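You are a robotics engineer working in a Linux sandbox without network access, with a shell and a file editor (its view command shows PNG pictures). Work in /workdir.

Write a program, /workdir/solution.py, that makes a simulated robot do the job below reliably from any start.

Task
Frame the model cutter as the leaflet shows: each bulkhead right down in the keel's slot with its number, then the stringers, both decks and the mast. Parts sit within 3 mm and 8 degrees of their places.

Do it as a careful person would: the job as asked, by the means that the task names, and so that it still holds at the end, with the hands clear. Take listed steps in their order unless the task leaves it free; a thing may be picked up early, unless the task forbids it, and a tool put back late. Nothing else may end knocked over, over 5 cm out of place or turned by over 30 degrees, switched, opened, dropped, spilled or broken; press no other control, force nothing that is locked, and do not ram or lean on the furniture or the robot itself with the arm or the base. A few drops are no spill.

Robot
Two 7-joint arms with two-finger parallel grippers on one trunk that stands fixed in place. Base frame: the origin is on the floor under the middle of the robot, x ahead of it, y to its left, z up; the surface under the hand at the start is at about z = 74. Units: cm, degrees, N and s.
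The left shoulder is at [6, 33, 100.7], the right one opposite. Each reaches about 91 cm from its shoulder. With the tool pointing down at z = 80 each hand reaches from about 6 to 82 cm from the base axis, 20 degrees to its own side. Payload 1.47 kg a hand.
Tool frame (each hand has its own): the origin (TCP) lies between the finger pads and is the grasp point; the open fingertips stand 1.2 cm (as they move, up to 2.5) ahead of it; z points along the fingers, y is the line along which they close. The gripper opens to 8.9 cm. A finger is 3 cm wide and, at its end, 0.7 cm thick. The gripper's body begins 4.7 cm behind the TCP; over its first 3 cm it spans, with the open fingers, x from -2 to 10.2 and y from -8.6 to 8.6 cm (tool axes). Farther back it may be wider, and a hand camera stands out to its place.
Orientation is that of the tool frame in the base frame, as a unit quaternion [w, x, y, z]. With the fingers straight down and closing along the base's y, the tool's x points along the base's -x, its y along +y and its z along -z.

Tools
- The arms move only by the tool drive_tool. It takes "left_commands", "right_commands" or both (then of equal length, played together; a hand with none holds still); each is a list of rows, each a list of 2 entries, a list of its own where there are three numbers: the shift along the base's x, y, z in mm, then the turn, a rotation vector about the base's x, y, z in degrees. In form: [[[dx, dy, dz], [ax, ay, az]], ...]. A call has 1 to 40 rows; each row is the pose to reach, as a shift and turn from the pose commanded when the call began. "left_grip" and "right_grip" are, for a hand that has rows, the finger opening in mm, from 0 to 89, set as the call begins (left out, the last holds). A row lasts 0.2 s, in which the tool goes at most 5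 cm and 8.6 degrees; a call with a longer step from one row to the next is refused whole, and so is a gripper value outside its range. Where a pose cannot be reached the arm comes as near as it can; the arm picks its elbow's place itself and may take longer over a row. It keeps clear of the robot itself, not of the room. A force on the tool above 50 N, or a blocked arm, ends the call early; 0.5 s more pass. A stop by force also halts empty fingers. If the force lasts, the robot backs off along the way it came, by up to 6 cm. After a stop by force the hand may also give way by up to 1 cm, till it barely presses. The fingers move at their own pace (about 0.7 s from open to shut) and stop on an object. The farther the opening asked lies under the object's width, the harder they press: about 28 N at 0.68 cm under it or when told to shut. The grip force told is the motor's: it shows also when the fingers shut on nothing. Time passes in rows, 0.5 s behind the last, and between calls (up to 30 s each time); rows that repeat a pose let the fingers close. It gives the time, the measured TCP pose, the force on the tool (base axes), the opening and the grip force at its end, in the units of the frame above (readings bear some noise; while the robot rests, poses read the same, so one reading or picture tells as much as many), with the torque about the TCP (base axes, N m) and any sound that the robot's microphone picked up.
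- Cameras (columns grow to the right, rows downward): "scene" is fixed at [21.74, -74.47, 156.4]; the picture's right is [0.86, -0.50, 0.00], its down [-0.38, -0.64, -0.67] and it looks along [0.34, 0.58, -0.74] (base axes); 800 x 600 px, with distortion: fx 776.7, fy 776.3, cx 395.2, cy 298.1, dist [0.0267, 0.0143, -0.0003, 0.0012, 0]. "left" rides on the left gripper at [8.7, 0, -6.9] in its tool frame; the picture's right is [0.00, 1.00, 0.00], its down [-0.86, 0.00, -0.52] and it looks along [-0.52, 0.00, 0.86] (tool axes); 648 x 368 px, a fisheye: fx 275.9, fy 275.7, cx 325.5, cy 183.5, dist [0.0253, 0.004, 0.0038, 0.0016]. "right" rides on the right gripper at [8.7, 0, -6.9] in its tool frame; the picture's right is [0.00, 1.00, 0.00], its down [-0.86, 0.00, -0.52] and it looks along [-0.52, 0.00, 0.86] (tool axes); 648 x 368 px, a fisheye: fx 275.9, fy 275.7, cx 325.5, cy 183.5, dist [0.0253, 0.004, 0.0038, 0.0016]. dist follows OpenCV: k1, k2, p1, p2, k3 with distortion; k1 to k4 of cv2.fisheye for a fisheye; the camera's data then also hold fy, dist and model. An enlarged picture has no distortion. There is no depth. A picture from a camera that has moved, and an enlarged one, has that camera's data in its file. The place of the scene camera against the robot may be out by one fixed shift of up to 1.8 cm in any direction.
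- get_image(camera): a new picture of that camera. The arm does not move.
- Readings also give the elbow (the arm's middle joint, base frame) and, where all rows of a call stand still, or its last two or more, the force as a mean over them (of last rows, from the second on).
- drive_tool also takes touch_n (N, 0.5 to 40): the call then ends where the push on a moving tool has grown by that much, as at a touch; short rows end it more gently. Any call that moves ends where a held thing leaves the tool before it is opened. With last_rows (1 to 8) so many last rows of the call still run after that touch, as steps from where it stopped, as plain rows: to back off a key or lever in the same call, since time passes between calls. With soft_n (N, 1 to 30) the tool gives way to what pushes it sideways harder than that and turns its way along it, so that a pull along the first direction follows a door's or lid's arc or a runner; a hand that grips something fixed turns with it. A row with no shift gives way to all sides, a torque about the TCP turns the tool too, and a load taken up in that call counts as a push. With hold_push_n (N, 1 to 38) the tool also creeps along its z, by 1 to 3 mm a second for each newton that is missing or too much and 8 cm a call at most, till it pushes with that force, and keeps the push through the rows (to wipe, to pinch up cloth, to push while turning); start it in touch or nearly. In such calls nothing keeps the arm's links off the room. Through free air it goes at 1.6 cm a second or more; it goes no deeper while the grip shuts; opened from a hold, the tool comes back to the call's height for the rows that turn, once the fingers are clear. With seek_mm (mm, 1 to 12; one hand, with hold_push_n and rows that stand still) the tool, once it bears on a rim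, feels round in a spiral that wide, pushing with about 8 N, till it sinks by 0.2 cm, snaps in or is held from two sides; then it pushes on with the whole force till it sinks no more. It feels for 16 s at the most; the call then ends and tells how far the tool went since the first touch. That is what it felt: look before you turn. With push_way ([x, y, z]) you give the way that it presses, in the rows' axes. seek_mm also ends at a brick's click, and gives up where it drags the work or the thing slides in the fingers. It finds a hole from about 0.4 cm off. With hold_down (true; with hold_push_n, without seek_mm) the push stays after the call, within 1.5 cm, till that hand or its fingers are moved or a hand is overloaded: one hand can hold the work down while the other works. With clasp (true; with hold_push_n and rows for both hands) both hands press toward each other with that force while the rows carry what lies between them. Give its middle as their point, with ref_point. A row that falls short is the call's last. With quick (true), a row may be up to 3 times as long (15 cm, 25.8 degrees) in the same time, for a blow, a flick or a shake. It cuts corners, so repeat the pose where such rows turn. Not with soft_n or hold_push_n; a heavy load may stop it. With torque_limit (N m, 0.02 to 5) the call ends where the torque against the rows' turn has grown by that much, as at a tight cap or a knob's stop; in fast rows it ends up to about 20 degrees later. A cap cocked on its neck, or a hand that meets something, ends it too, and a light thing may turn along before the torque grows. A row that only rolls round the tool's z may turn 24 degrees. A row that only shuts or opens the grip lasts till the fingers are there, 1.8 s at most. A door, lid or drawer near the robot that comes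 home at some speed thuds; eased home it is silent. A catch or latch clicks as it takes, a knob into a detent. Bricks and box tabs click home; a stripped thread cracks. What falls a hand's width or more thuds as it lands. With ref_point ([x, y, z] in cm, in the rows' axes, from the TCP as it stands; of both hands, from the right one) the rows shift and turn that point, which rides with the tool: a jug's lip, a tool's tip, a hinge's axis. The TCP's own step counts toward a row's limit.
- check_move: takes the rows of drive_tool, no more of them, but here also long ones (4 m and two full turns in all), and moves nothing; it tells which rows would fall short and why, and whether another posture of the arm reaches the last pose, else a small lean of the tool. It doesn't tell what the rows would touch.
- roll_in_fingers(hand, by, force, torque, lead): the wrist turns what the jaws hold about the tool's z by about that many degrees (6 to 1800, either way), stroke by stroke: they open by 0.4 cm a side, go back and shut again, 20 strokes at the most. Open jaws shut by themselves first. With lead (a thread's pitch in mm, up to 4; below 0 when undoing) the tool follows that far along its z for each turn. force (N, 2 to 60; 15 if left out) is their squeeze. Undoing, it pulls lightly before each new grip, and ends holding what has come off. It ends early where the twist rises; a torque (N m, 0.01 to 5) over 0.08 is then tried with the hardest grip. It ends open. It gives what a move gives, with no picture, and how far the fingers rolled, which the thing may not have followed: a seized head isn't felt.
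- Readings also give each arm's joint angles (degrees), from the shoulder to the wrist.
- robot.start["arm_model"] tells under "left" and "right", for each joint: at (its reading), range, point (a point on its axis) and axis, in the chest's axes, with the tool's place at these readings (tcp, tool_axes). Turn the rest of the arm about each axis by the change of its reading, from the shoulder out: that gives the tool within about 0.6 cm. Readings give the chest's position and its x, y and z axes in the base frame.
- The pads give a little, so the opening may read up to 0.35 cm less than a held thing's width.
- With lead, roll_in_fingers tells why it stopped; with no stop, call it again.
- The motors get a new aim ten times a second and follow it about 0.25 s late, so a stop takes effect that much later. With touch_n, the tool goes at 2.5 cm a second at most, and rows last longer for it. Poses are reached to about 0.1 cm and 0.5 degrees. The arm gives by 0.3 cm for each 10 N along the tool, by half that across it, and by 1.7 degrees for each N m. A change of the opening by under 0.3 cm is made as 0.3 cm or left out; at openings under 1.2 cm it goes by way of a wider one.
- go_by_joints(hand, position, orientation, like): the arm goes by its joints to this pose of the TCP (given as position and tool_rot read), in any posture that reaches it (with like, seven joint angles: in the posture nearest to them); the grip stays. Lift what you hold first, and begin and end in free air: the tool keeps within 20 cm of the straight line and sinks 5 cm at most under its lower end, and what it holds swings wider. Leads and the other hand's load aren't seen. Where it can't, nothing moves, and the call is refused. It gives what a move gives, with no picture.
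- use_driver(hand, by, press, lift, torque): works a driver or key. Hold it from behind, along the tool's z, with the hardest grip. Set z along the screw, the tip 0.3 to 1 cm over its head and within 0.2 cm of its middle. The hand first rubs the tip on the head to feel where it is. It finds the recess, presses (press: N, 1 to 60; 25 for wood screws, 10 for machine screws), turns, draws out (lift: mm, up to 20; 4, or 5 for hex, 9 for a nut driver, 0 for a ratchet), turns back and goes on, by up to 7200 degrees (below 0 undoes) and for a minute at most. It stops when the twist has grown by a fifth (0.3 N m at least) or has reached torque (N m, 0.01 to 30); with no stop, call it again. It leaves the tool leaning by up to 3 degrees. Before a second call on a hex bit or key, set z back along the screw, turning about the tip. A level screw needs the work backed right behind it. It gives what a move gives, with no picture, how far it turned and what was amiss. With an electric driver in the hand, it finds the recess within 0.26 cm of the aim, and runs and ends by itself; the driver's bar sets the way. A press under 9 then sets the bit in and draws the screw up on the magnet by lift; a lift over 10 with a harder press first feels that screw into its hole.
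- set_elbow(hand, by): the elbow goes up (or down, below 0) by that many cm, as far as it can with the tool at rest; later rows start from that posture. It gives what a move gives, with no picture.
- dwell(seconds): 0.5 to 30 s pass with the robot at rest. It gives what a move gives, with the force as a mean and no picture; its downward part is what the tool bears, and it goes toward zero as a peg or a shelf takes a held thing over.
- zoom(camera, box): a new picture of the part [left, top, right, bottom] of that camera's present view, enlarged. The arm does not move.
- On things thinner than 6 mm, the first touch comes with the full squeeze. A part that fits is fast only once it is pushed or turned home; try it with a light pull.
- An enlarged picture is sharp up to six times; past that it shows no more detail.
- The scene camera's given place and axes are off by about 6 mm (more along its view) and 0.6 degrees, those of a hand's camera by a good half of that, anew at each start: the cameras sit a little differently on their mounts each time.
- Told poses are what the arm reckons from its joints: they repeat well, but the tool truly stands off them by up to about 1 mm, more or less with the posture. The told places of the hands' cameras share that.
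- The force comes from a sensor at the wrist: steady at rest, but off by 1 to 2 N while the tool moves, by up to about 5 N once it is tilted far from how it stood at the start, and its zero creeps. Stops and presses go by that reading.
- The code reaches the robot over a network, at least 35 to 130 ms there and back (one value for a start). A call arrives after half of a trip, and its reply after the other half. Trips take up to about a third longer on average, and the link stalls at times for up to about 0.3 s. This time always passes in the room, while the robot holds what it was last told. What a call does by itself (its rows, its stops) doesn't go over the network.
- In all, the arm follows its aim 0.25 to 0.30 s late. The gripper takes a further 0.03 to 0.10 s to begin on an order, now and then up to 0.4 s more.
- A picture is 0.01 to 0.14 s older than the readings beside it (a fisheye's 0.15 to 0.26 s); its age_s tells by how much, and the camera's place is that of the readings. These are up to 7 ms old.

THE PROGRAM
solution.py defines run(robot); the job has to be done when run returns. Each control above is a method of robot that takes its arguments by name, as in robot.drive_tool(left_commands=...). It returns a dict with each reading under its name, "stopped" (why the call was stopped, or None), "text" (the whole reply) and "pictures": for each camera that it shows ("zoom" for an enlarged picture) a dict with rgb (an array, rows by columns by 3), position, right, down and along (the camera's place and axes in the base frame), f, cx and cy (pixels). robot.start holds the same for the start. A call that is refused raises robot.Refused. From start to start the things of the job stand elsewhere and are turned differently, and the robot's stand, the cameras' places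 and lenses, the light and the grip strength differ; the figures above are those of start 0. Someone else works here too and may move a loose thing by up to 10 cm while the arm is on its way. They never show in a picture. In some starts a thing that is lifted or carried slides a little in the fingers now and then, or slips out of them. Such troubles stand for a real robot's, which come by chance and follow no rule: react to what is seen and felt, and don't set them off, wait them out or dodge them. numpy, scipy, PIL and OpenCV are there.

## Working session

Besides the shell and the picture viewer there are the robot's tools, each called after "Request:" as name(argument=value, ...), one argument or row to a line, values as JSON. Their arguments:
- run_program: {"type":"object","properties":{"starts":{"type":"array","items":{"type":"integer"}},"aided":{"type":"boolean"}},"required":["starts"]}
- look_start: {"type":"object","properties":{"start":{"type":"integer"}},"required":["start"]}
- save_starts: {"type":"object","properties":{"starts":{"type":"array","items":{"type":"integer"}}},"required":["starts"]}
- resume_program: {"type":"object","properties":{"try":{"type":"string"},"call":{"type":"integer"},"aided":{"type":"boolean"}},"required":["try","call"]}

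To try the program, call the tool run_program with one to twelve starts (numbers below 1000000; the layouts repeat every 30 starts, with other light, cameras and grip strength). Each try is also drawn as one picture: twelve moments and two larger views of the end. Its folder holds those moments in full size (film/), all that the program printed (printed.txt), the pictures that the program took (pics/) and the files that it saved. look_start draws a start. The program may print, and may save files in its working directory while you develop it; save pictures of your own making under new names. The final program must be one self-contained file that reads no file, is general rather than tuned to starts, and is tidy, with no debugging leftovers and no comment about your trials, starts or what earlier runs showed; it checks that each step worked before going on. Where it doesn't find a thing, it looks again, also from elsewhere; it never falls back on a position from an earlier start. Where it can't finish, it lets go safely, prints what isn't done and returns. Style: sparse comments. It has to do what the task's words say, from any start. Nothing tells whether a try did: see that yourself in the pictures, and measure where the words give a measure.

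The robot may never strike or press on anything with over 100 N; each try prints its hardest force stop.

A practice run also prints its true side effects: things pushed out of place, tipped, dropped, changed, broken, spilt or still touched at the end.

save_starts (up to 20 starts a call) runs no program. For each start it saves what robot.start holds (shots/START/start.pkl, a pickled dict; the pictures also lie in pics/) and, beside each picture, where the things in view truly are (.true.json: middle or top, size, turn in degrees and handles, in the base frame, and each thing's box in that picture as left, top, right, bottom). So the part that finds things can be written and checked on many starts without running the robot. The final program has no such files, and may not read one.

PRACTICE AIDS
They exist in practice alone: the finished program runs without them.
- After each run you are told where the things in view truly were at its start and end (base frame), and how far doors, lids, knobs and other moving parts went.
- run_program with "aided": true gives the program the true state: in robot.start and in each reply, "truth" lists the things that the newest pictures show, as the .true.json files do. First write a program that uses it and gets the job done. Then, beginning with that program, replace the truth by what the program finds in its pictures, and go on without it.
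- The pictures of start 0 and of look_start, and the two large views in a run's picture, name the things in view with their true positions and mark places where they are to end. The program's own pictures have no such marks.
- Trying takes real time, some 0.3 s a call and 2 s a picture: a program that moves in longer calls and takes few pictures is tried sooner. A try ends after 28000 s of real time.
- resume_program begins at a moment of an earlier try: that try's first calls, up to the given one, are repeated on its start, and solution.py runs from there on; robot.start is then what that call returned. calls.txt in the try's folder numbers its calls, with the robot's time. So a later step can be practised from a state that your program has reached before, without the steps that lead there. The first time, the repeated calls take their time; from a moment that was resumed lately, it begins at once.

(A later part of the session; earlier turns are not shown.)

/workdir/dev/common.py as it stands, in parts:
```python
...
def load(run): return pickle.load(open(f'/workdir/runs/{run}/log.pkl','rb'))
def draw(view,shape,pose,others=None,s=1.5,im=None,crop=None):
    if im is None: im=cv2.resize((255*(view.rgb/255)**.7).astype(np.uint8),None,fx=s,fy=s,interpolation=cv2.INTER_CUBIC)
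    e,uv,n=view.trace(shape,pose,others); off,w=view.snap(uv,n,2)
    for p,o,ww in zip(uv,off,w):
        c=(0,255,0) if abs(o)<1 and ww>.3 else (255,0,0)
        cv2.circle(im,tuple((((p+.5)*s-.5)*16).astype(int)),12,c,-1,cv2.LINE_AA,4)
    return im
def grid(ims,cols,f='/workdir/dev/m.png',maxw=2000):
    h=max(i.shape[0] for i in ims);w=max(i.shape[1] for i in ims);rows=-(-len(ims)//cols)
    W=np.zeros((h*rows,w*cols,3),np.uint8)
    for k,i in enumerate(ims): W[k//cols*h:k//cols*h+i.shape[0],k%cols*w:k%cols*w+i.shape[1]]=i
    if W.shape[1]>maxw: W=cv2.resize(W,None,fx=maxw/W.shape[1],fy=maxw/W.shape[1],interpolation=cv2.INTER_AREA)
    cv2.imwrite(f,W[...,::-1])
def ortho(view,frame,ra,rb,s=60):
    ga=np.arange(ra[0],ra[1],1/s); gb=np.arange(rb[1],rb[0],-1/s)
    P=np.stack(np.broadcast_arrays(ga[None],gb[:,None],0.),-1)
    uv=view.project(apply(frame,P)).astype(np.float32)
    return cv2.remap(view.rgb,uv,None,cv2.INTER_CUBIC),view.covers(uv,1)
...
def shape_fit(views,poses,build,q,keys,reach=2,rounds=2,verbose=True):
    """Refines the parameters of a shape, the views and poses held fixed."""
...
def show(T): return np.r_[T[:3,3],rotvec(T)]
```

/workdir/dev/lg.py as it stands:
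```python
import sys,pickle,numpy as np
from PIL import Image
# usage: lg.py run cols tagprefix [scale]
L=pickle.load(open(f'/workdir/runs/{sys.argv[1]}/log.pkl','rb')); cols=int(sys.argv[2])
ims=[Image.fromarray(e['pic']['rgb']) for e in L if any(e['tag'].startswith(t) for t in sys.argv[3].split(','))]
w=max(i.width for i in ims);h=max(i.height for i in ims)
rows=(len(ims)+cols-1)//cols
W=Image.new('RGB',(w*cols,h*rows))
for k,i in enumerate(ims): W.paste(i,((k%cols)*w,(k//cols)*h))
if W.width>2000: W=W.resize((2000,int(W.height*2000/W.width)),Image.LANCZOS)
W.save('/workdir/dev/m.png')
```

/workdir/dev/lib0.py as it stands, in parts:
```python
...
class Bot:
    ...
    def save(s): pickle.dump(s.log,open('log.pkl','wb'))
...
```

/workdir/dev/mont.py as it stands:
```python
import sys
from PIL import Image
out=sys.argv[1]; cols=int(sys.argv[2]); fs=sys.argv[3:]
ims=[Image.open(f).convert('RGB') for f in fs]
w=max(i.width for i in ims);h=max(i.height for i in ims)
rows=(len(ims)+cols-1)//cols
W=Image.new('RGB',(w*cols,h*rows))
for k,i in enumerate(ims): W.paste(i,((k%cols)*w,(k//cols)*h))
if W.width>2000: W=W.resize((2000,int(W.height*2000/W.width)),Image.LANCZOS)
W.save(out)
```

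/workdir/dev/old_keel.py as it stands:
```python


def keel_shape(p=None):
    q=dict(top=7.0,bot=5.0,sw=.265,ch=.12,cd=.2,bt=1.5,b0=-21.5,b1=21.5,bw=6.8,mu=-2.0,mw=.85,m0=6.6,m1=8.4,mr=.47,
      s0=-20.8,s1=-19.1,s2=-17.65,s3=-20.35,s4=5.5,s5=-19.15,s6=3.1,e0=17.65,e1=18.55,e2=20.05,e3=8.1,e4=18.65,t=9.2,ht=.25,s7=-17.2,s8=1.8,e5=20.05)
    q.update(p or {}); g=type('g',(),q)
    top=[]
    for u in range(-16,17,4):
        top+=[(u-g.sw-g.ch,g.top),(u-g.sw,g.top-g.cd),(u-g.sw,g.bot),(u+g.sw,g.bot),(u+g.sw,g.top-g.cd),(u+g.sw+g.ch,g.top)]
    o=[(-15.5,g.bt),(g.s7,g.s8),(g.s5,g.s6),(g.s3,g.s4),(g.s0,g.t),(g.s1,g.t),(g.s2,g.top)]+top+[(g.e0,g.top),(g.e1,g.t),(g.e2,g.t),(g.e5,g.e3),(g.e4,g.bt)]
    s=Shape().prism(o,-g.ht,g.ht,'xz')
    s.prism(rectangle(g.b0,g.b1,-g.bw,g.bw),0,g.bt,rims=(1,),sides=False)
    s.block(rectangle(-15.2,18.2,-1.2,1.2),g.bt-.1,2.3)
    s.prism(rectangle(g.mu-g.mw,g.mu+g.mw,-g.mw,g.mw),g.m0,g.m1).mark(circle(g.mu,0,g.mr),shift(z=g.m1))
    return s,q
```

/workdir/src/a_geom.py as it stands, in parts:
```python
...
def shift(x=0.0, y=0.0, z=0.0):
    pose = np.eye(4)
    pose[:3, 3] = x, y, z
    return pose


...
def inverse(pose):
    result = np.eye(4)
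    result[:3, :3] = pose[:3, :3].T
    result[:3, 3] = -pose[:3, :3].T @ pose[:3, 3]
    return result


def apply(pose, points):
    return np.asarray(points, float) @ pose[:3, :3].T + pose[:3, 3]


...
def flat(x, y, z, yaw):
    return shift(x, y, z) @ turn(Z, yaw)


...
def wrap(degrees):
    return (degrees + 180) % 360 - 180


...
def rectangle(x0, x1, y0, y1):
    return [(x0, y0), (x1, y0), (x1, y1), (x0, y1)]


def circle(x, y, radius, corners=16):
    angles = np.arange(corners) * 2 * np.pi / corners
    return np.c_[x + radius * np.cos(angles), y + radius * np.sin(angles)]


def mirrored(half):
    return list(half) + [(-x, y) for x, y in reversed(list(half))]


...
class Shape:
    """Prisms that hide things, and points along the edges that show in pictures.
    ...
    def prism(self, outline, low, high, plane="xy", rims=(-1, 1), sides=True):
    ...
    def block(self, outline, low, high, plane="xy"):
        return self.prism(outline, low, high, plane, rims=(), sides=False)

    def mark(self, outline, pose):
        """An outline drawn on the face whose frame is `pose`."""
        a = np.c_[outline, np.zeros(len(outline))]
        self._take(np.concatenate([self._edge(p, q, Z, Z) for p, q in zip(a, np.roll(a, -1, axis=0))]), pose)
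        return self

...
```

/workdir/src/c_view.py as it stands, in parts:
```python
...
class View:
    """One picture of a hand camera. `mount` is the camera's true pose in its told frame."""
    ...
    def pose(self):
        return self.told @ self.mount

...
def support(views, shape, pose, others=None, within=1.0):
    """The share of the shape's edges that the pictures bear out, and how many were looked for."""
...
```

View /workdir/dev/m.png

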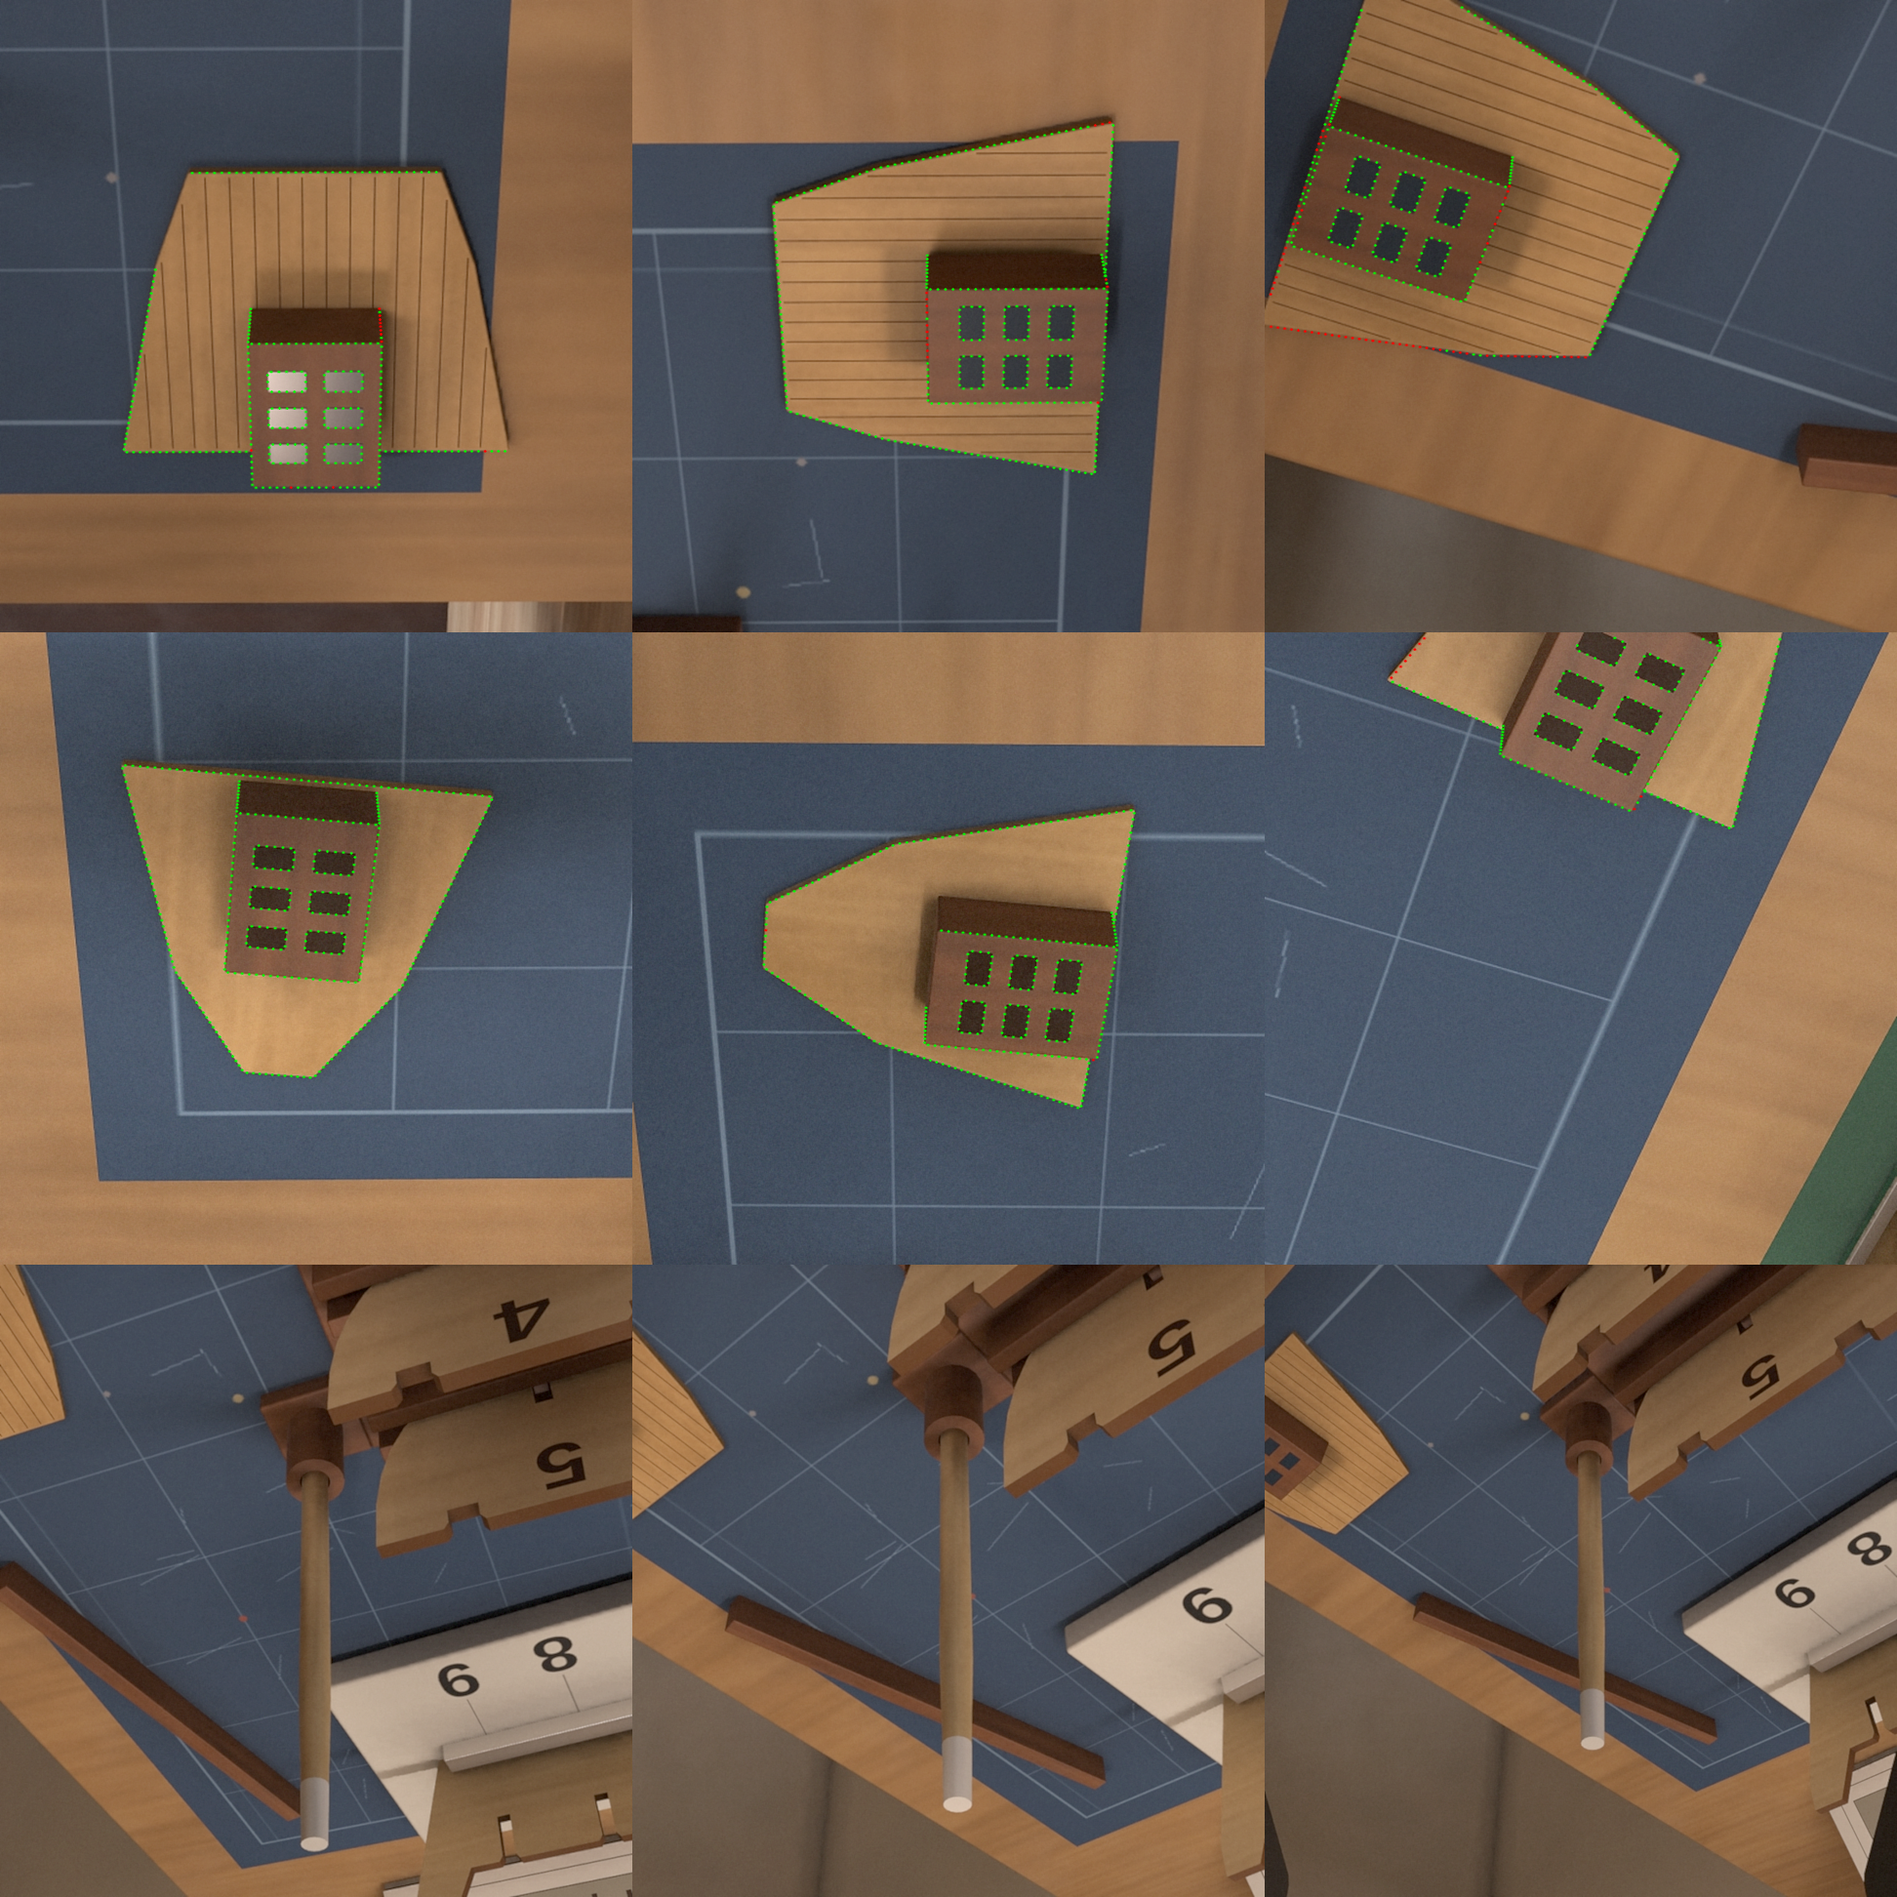

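```bash
cd /workdir; cat > dev/t.py <<'E'
exec(open('/workdir/dev/common.py').read())
exec(open('/workdir/dev/old_keel.py').read())
mount,T,q,P=pickle.load(open('dev/cal17.pkl','rb'))
L=load('007_start17')
def mast(q):
    s=Shape()
    for k in range(2,13): s.prism(circle(0,0,q[f'r{k}'],32),k,k+1,rims=())
    s.prism(circle(0,0,q['rt'],32),13,q['top'],rims=(1,))
    return s
qm={f'r{k}':.4-max(0,k-6)*.015 for k in range(2,13)}; qm.update(rt=.28,top=15.)
V=[View(e['pic'],mount) for e in L if e['tag'] in('mast',)]
M=flat(39.751,-10.112,74,-90.15)@shift(19,4.8,.8)
Ms=[fit([v],mast(qm),M,(.2,.2,0,1,1,0),reaches=(12,8,4)) for v in V]
for it in range(2):
    qm=shape_fit(V,Ms,mast,qm,list(qm),5-2*it,2)
    Ms=[fit([v],mast(qm),m,(.2,.2,0,1,1,0),reaches=(4,2)) for v,m in zip(V,Ms)]
for m in Ms: print(show(inverse(M)@m))
ims=[draw(v,mast(qm),m,s=1) for v,m in zip(V,Ms)]
# digits
K,_=keel_shape(q)
acc=0;cnt=0
for e in L:
    if e['tag']=='keel':
        v=View(e['pic'],mount); Pk=fit([v],K,T,(.2,.2,.2,.3,.3,.3),reaches=(5,3,2))
        ra,rb=(-18,18),(-6.75,-3.75)
        im,ok=ortho(v,Pk@shift(z=1.5),ra,rb,100)
        ga=np.arange(ra[0],ra[1],.01); gb=np.arange(rb[1],rb[0],-.01)
        eye=apply(inverse(Pk),v.pose[:3,3])
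        g=im.mean(2); bg=cv2.dilate(g,np.ones((61,61),np.uint8)); g=g/np.maximum(bg,1)
        if eye[1]>-2: continue
        ok&=cv2.erode(ok.astype(np.uint8),np.ones((9,9),np.uint8))>0
        acc=acc+g*ok;cnt=cnt+ok
g=acc/np.maximum(cnt,1); print(cnt.max(),cnt.min())
np.save('dev/dig.npy',g)
cv2.imwrite('dev/m_a.png',np.vstack([g[:,:1800],g[:,1800:]])*255)
grid(ims,2)
E
python3 dev/t.py
```

```text
{'r2': 0.421, 'r3': 0.396, 'r4': 0.403, 'r5': 0.406, 'r6': 0.407, 'r7': 0.404, 'r8': 0.403, 'r9': 0.405, 'r10': 0.404, 'r11': 0.391, 'r12': 0.356, 'rt': 0.314, 'top': 15.004}
{'r2': 0.417, 'r3': 0.397, 'r4': 0.404, 'r5': 0.406, 'r6': 0.407, 'r7': 0.404, 'r8': 0.404, 'r9': 0.405, 'r10': 0.404, 'r11': 0.389, 'r12': 0.361, 'rt': 0.312, 'top': 15.003}
[-0.129  0.05   0.    -0.224  0.062 -0.   ]
[-0.074  0.039  0.    -0.286  0.041 -0.   ]
4 2[ WARN:0@2.876] global loadsave.cpp:1063 imwrite_ Unsupported depth image for selected encoder is fallbacked to CV_8U.
```

View /workdir/dev/m_a.png

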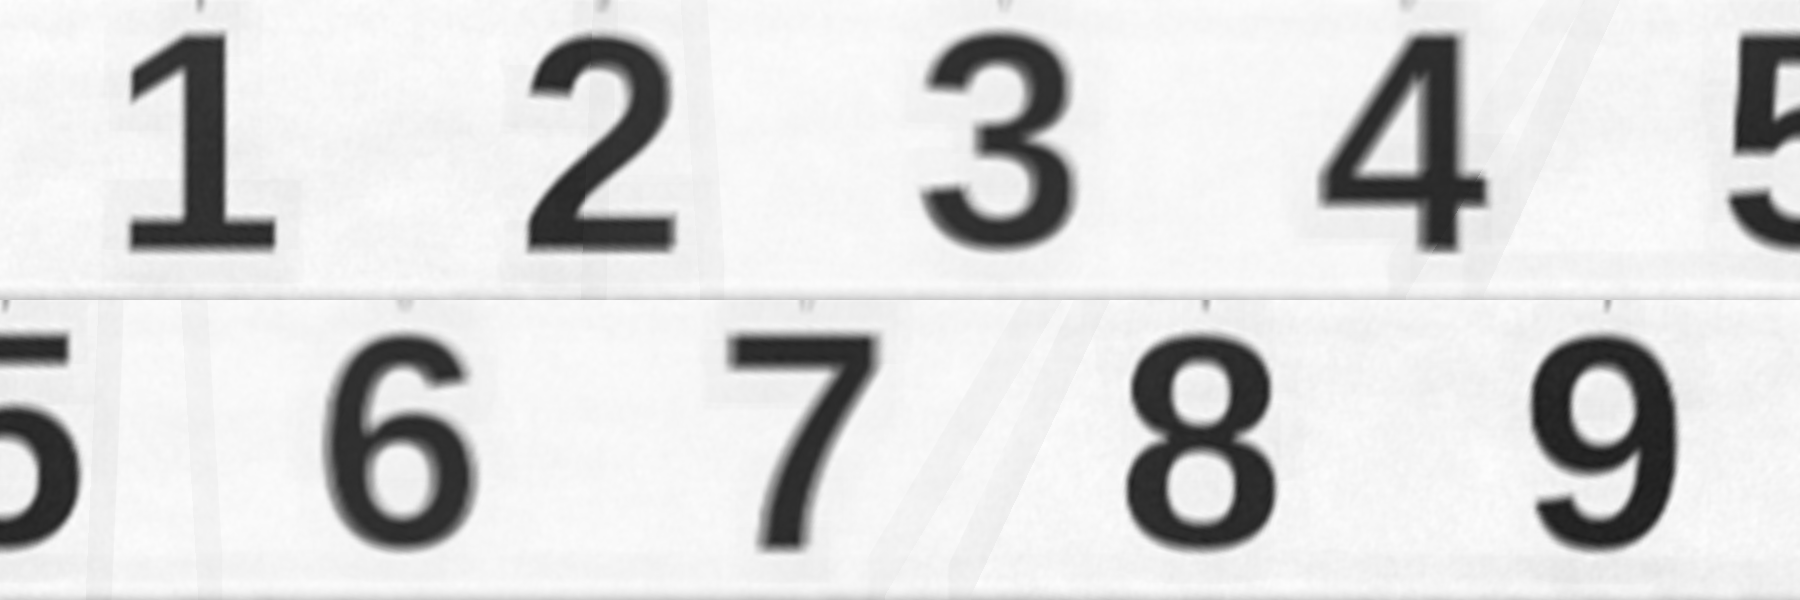

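```bash
cd /workdir; cat > dev/t.py <<'E'
exec(open('/workdir/dev/common.py').read())
exec(open('/workdir/dev/old_keel.py').read())
mount,T,q,P=pickle.load(open('dev/cal17.pkl','rb'))
L=load('007_start17')
g=np.load('dev/dig.npy'); g=cv2.GaussianBlur(g,(0,0),1.2)
D={}
for n in range(1,10):
    x0=400*(n-1); m=(g[20:280,x0:x0+400]<.57).astype(np.uint8)
    cs,_=cv2.findContours(m,cv2.RETR_LIST,cv2.CHAIN_APPROX_NONE)
    D[n]=[np.c_[(p[:,0,0]-200)/100,(143-20-p[:,0,1])/100] for p in (cv2.approxPolyDP(c,3.5,True) for c in cs if len(c)>60)]
print([sum(map(len,d)) for d in D.values()])
def build(p):
    s,_=keel_shape(p)
    for n,d in D.items():
        for j,o in enumerate(d): s.mark([(p.get(f'x{n}_{j}_{k}',a)+p[f'du{n}'],p.get(f'y{n}_{j}_{k}',b)) for k,(a,b) in enumerate(o)],shift(4*n-20,p['dv'],p['dz']))
    return s
p=dict(q,dv=-5.2,dz=1.5,**{f'du{n}':0. for n in D})
V=[View(e['pic'],mount) for e in L if e['tag']=='keel']
for it in range(3):
    Ps=[fit([v],build(p),T,(.5,.5,.5,1,1,1),reaches=(5,3,2)) for v in V]
    p=shape_fit(V,Ps,build,p,['dv','dz','bw','bt','b0','b1','top','bot','mu']+[f'du{n}' for n in D],3 if it<1 else 2,1)
for v,P in zip(V,Ps): print(show(inverse(T)@P),support([v],build(p),P,within=.5))
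for n,d in D.items():
    for j,o in enumerate(d):
        for k,(a,b) in enumerate(o): p[f'x{n}_{j}_{k}']=a;p[f'y{n}_{j}_{k}']=b
keys=[k for k in p if k[0] in 'xy']
import functools
orig=Shape.__init__; Shape.__init__=lambda s,spacing=.06: orig(s,spacing)
def digits(p):
    s=Shape(); s.solids=keel_shape(p)[0].solids if 0 else KS
    for n,d in D.items():
        for j,o in enumerate(d): s.mark([(p.get(f'x{n}_{j}_{k}',a)+p[f'du{n}'],p.get(f'y{n}_{j}_{k}',b)) for k,(a,b) in enumerate(o)],shift(4*n-20,p['dv'],p['dz']))
    return s
KS=keel_shape(p)[0].solids
p=shape_fit(V,Ps,digits,p,keys,2,2,False)
out={n:[[(int(round(100*(p[f'x{n}_{j}_{k}']+p[f'du{n}']))),int(round(100*(p[f'y{n}_{j}_{k}']+p['dv']+5.2)))) for k in range(len(o))] for j,o in enumerate(d)] for n,d in D.items()}
pickle.dump(out,open('dev/digits2.pkl','wb'))
Shape.__init__=orig
for v,P in zip(V,Ps): print(round(support([v],build(p),P,within=.5)[0],2),end=' ')
grid([draw(V[i],build(p),Ps[i]) for i in (0,4,10,13)],2)
E
time python3 dev/t.py
```

```text
[15, 26, 40, 22, 29, 36, 16, 39, 35]
{'dv': -5.249, 'dz': 1.6, 'bw': 6.788, 'bt': 1.484, 'b0': -21.501, 'b1': 21.509, 'top': 7.007, 'bot': 4.997, 'mu': -1.999, 'du1': -0.006, 'du2': -0.019, 'du3': -0.012, 'du4': -0.038, 'du5': -0.03, 'du6': -0.011, 'du7': -0.036, 'du8': -0.01, 'du9': -0.033}
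{'dv': -5.252, 'dz': 1.614, 'bw': 6.787, 'bt': 1.479, 'b0': -21.5, 'b1': 21.506, 'top': 7.004, 'bot': 4.994, 'mu': -2.0, 'du1': -0.007, 'du2': -0.019, 'du3': -0.011, 'du4': -0.042, 'du5': -0.029, 'du6': -0.01, 'du7': -0.041, 'du8': -0.01, 'du9': -0.035}
{'dv': -5.253, 'dz': 1.618, 'bw': 6.787, 'bt': 1.48, 'b0': -21.498, 'b1': 21.502, 'top': 7.002, 'bot': 4.992, 'mu': -2.001, 'du1': -0.007, 'du2': -0.02, 'du3': -0.01, 'du4': -0.042, 'du5': -0.03, 'du6': -0.01, 'du7': -0.043, 'du8': -0.011, 'du9': -0.037}
[-0.048 -0.005 -0.042  0.118 -0.31  -0.035] (np.float64(0.8680641183723797), 811)
[ 0.045  0.026 -0.011  0.023 -0.207 -0.062] (np.float64(0.8796821793416572), 881)
[-0.214 -0.026 -0.021  0.162  0.053 -0.001] (np.float64(0.8466257668711656), 815)
[ 0.002 -0.02   0.016  0.028  0.055 -0.175] (np.float64(0.9067982456140351), 912)
[-0.022  0.007  0.026  0.05   0.027 -0.042] (np.float64(0.9069037656903766), 956)
[ 0.058  0.062  0.039  0.005  0.058 -0.174] (np.float64(0.9294117647058824), 850)
[-0.002  0.003  0.045 -0.155  0.051  0.103] (np.float64(0.8263157894736842), 760)
[-0.168 -0.011  0.047 -0.138  0.171  0.063] (np.float64(0.8978675645342312), 891)
[-0.05  -0.029 -0.067 -0.228  0.075  0.024] (np.float64(0.8988235294117647), 850)
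[-0.031 -0.023  0.102 -0.172 -0.152 -0.42 ] (np.float64(0.8961937716262975), 867)
[ 0.055  0.04   0.002 -0.21  -0.236 -0.144] (np.float64(0.8969181721572795), 941)
[ 0.037 -0.038 -0.03  -0.277 -0.088 -0.109] (np.float64(0.8982630272952854), 806)
[-0.033  0.019 -0.052 -0.1   -0.139 -0.028] (np.float64(0.8753462603878116), 722)
[-0.05   0.004 -0.041 -0.052 -0.183 -0.059] (np.float64(0.874189364461738), 771)
[ 0.062  0.072  0.048 -0.083 -0.159 -0.148] (np.float64(0.8115384615384615), 780)
0.9 0.91 0.9 0.91 0.93 0.94 0.89 0.92 0.92 0.93 0.95 0.94 0.91 0.92 0.84 
real	0m18.010s
user	0m19.658s
sys	0m0.612s
```

View /workdir/dev/m.png

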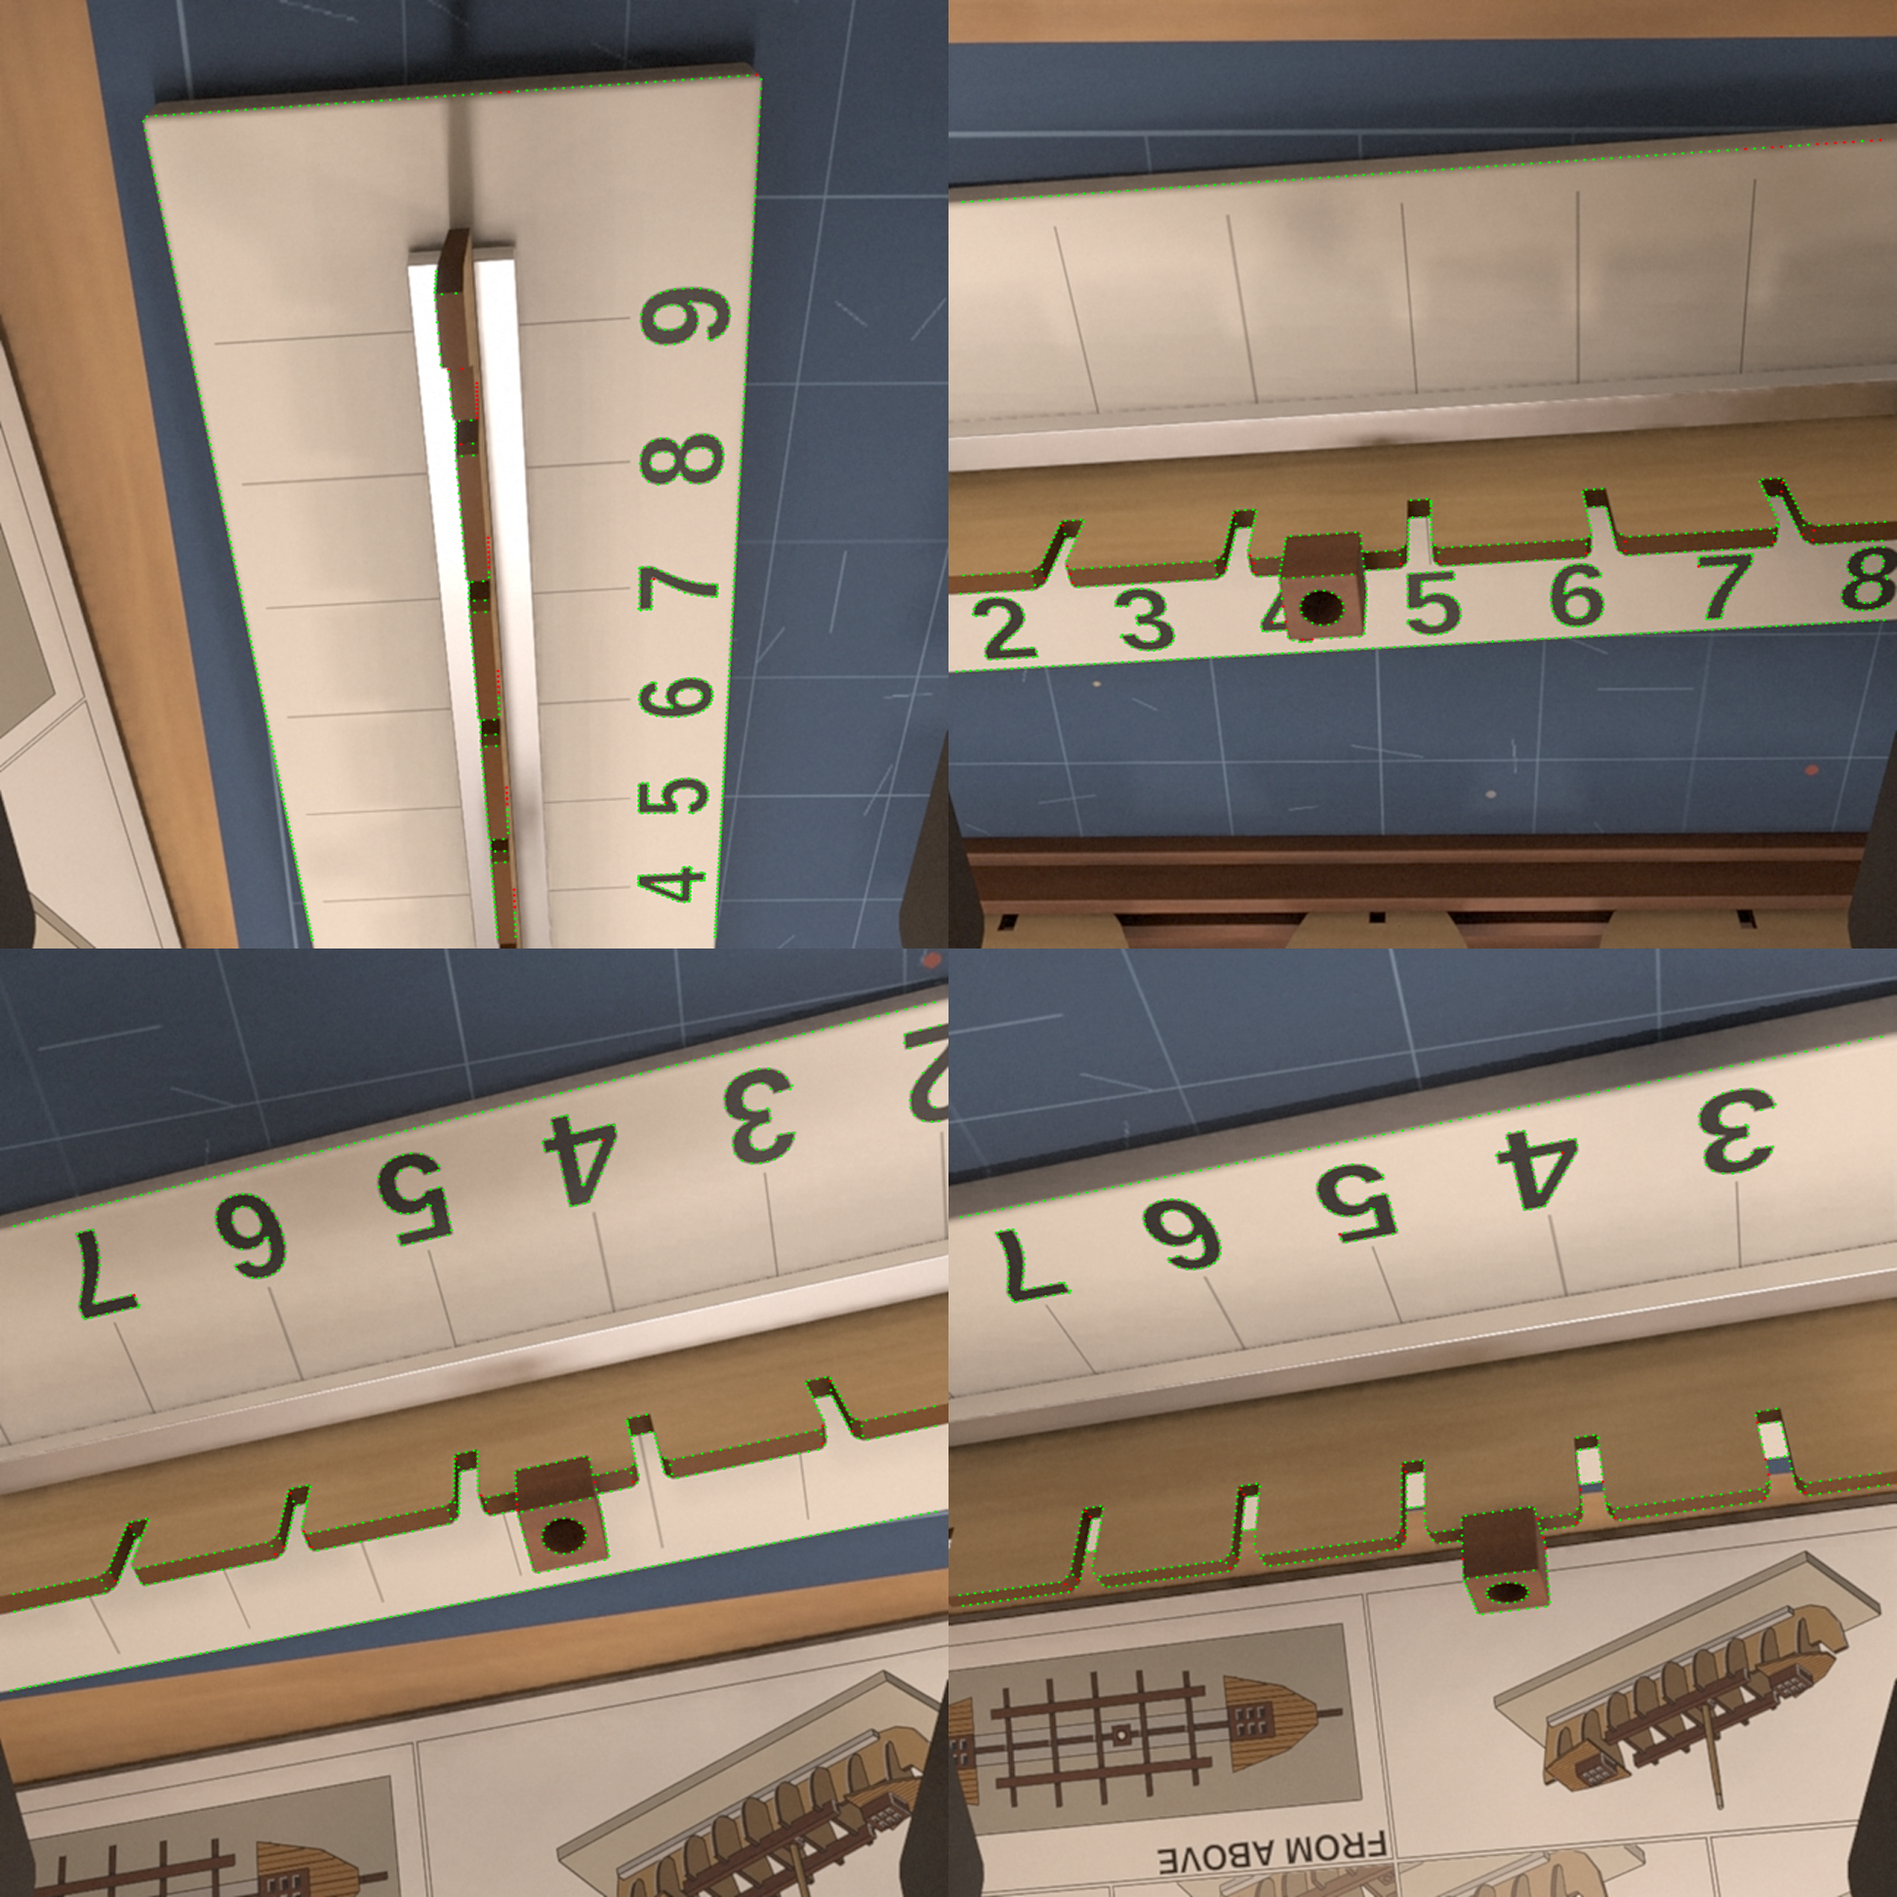

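```bash
cd /workdir; python3 - <<'E'
import pickle,textwrap
D=pickle.load(open('dev/digits2.pkl','rb'))
lines=[]
for n,d in D.items():
    s=' | '.join(' '.join(f'{x},{y}' for x,y in o) for o in d)
    w=textwrap.wrap(s,108,break_on_hyphens=False)
    for i,l in enumerate(w): lines.append((f'    {n}: ' if i==0 else '       ')+'"'+l+(' "' if i<len(w)-1 else '",'))
digits='\n'.join(lines)
open('src/b_models.py','w').write('''

# ---------------------------------------------------------------- the kit

TABLE = 74.0
DECK_LEVEL = 9.2

# Number: width, height and fullness of the section.
BULKHEADS = {1: (4.8, 5.6, 1.3), 2: (7.2, 6.1, 1.55), 3: (9.0, 6.4, 1.9), 4: (10.0, 6.4, 2.3), 5: (10.6, 6.4, 2.5),
             6: (10.3, 6.4, 2.3), 7: (9.6, 6.3, 1.95), 8: (8.4, 6.0, 1.7), 9: (6.6, 5.5, 1.5)}

# Outlines of the numbers on the keel's board, in tenths of a millimetre.
DIGITS = {
'''+digits+'''
}


def slot_of(number):
    return 4.0 * number - 20


def cut(middle, width, mouth, floor):
    """A chamfered slot in an outline that runs to the right."""
    left, right, throat = middle - width / 2, middle + width / 2, mouth - 0.225
    return [(left - 0.15, mouth), (left, throat), (left, floor), (right, floor), (right, throat), (right + 0.15, mouth)]


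def keel_shape():
    """x runs from the bow to the stern; the origin is under the middle of the board."""
    bow = [(-15.5, 1.6), (-17.25, 2.0), (-19.0, 3.2), (-20.2, 5.6), (-20.7, 9.2), (-19.0, 9.2), (-17.6, 7.0)]
    slots = [corner for number in BULKHEADS for corner in cut(slot_of(number), 0.536, 7.0, 5.0)]
    stern = [(17.6, 7.0), (18.6, 9.2), (20.0, 9.2), (20.0, 8.0), (18.5, 1.6)]
    shape = Shape().prism(bow + slots + stern, -0.25, 0.25, "xz")
    shape.prism(rectangle(-21.5, 21.5, -6.79, 6.79), 0, 1.48, rims=(1,), sides=False)
    shape.block(rectangle(-15.2, 18.2, -1.2, 1.2), 1.4, 2.4)
    shape.prism(rectangle(-2.8, -1.2, -0.8, 0.8), 7.0, 8.6).mark(circle(-2, 0, 0.45), shift(z=8.6))
    for number, text in DIGITS.items():
        for loop in text.split("|"):
            outline = np.array([pair.split(",") for pair in loop.split()], float) / 100
            shape.mark(outline, shift(slot_of(number), -5.2, 1.62))
    return shape


def bulkhead_shape(number):
    """The origin is the middle of the top edge; y is across the faces."""
    width, height, fullness = BULKHEADS[number]
    angles = np.linspace(0, np.pi / 2, 9)
    side = zip(0.8 + (width / 2 - 0.8) * np.cos(angles) ** (2 / fullness), -height * np.sin(angles) ** (2 / fullness))
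    notch = cut(2.8, 0.87, 0, -0.7) if 3 <= number <= 7 else []
    slot = [(0.418, -height), (0.268, 0.225 - height), (0.268, -4.2)]
    shape = Shape(0.15).prism(mirrored(notch + list(side) + slot), -0.25, 0.25, "xz")
    if number in (2, 8):
        shape.prism(rectangle(-0.9, 0.9, -0.25, 0.25), 0, 0.4, rims=())
        shape.mark(rectangle(-0.8, 0.8, -0.15, 0.15), shift(z=0.6))
    return shape


def rack_shape():
    shape = Shape(0.3).prism(rectangle(-17.48, 17.48, -6.03, 6.03), 0, 0.74, rims=(1,), sides=False)
    for row, side in itertools.product((-4.8, 0, 4.8), (-1, 1)):
        shape.prism(rectangle(-16.95, 16.95, row + 0.35 * side, row + 0.9 * side), 0.7, 2.56, rims=(1,), sides=False)
    shape.prism(rectangle(17.5, 20.4, 3.4, 6.2), 0, 0.74, rims=(1,), sides=False)
    return shape.prism(circle(19, 4.8, 0.9), 0.7, 3.4, rims=(1,))


def stringer_shape():
    return Shape().prism(rectangle(-9.5, 9.5, -0.4, 0.4), 0, 1.4)


def deck_shape(half_outline, house):
    """x points to the stern; the origin is in the underside."""
    outline = half_outline + [(x, -y) for x, y in reversed(half_outline)]
    shape = Shape(0.15).prism(outline, 0, 0.24, rims=(1,), sides=False)
    shape.prism(rectangle(house - 1.85, house + 1.85, -1.4, 1.4), 0.24, 1.76)
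    for x, y in itertools.product(house + vec(-0.925, 0, 0.925), (-0.6, 0.6)):
        shape.mark(rectangle(x - 0.25, x + 0.25, y - 0.4, y + 0.4), shift(z=1.78))
    return shape


def mast_shape():
    """The origin is the middle of the foot."""
    shape = Shape(0.3).prism(circle(0, 0, 0.4, 24), 0, 11.6, rims=(-1,))
    return shape.block(circle(0, 0, 0.35), 11.6, 13).prism(circle(0, 0, 0.31, 24), 13, 15, rims=(1,))
''')
E
sed -n 8,45p src/b_models.py; python3 -c "
import json,glob
print({tuple(t['foot_top_z']) for f in glob.glob('shots/*/pics/*.true.json') for t in json.load(open(f))['things'] if 'keel' in t['name']})"; python3 dev/lg.py 007_start17 3 fing; cp dev/m.png dev/m_a.png;  python3 dev/lg.py 006_start24 4 pre,held; python3 dev/mont.py dev/m.png 1 dev/m_a.png dev/m.png
```

```text
# Number: width, height and fullness of the section.
BULKHEADS = {1: (4.8, 5.6, 1.3), 2: (7.2, 6.1, 1.55), 3: (9.0, 6.4, 1.9), 4: (10.0, 6.4, 2.3), 5: (10.6, 6.4, 2.5),
             6: (10.3, 6.4, 2.3), 7: (9.6, 6.3, 1.95), 8: (8.4, 6.0, 1.7), 9: (6.6, 5.5, 1.5)}

# Outlines of the numbers on the keel's board, in tenths of a millimetre.
DIGITS = {
    1: "-16,101 -68,69 -74,29 -25,67 -16,63 -17,-77 -21,-84 -71,-81 -71,-111 70,-111 72,-106 75,-81 26,-84 23,-78 "
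       "24,103",
    2: "-37,97 -61,78 -70,57 -77,44 -35,43 -21,69 5,72 23,63 29,39 19,18 -62,-59 -74,-83 -77,-111 68,-111 71,-106 "
       "73,-77 -16,-79 -32,-76 -14,-57 42,-10 59,10 67,31 66,64 52,86 30,98 -1,103",
    3: "-15,104 -47,95 -65,77 -76,53 -70,49 -36,47 -27,67 -10,74 7,73 19,65 26,48 22,26 6,15 -25,14 -25,-21 -17,-17 "
       "10,-20 25,-30 31,-45 28,-65 14,-78 -7,-81 -27,-74 -41,-49 -65,-52 -86,-48 -65,-87 -47,-102 -22,-110 11,-111 "
       "47,-101 69,-73 69,-33 51,-11 23,-3 60,21 66,55 58,79 40,95 17,103",
    4: "16,65 16,46 16,-36 11,-38 -54,-39 -48,-33 | 12,102 6,99 -82,-36 -83,-60 -78,-67 13,-66 17,-71 15,-110 "
       "21,-110 56,-113 52,-64 85,-70 83,-36 54,-40 54,98 49,102",
    5: "-62,102 -69,-17 -32,-15 -12,0 15,-1 33,-20 35,-50 26,-71 5,-81 -23,-76 -36,-54 -80,-56 -68,-77 -54,-96 "
       "-29,-109 9,-111 40,-103 61,-86 74,-62 75,-17 61,11 36,28 -2,32 -31,13 -26,69 -21,74 63,73 63,78 67,102",
    6: "-4,-3 21,-9 33,-34 29,-63 17,-76 5,-80 -10,-79 -25,-68 -33,-41 -28,-15 | 11,103 -26,98 -53,77 -69,41 -74,-3 "
       "-71,-45 -59,-79 -37,-102 -8,-111 24,-109 47,-98 63,-79 72,-48 68,-11 47,15 21,24 -8,23 -36,2 -38,11 -28,52 "
       "-12,70 13,71 30,52 69,55 57,76 42,93",
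    7: "64,102 -62,102 -75,107 -72,74 -73,69 13,69 35,72 -27,-31 -44,-107 -39,-111 -5,-111 0,-107 4,-70 21,-15 70,69 "
       "72,104",
    8: "-11,-13 16,-15 32,-31 32,-66 16,-84 -16,-84 -32,-68 -35,-37 -26,-22 | -16,75 10,76 27,63 28,28 12,13 -13,14 "
       "-28,28 -29,59 | -14,103 -49,91 -67,69 -70,43 -63,21 -36,0 -64,-18 -74,-40 -74,-64 -66,-84 -49,-100 -20,-110 "
       "20,-110 53,-98 72,-72 72,-32 56,-10 33,-3 65,25 68,59 56,83 33,99",
    9: "-6,72 17,67 32,37 27,5 2,-8 -21,-2 -33,20 -32,51 -21,66 | -15,102 -43,93 -62,76 -72,53 -72,10 -56,-20 "
       "-30,-35 7,-34 40,-6 29,-51 21,-69 4,-80 -20,-79 -34,-58 -70,-62 -65,-77 -47,-101 -21,-110 8,-111 38,-100 "
       "61,-70 71,-28 70,32 61,64 46,87 21,100",
}


def slot_of(number):
    return 4.0 * number - 20


def cut(middle, width, mouth, floor):
    """A chamfered slot in an outline that runs to the right."""
    left, right, throat = middle - width / 2, middle + width / 2, mouth - 0.225
{(74.0, 83.2)}
```

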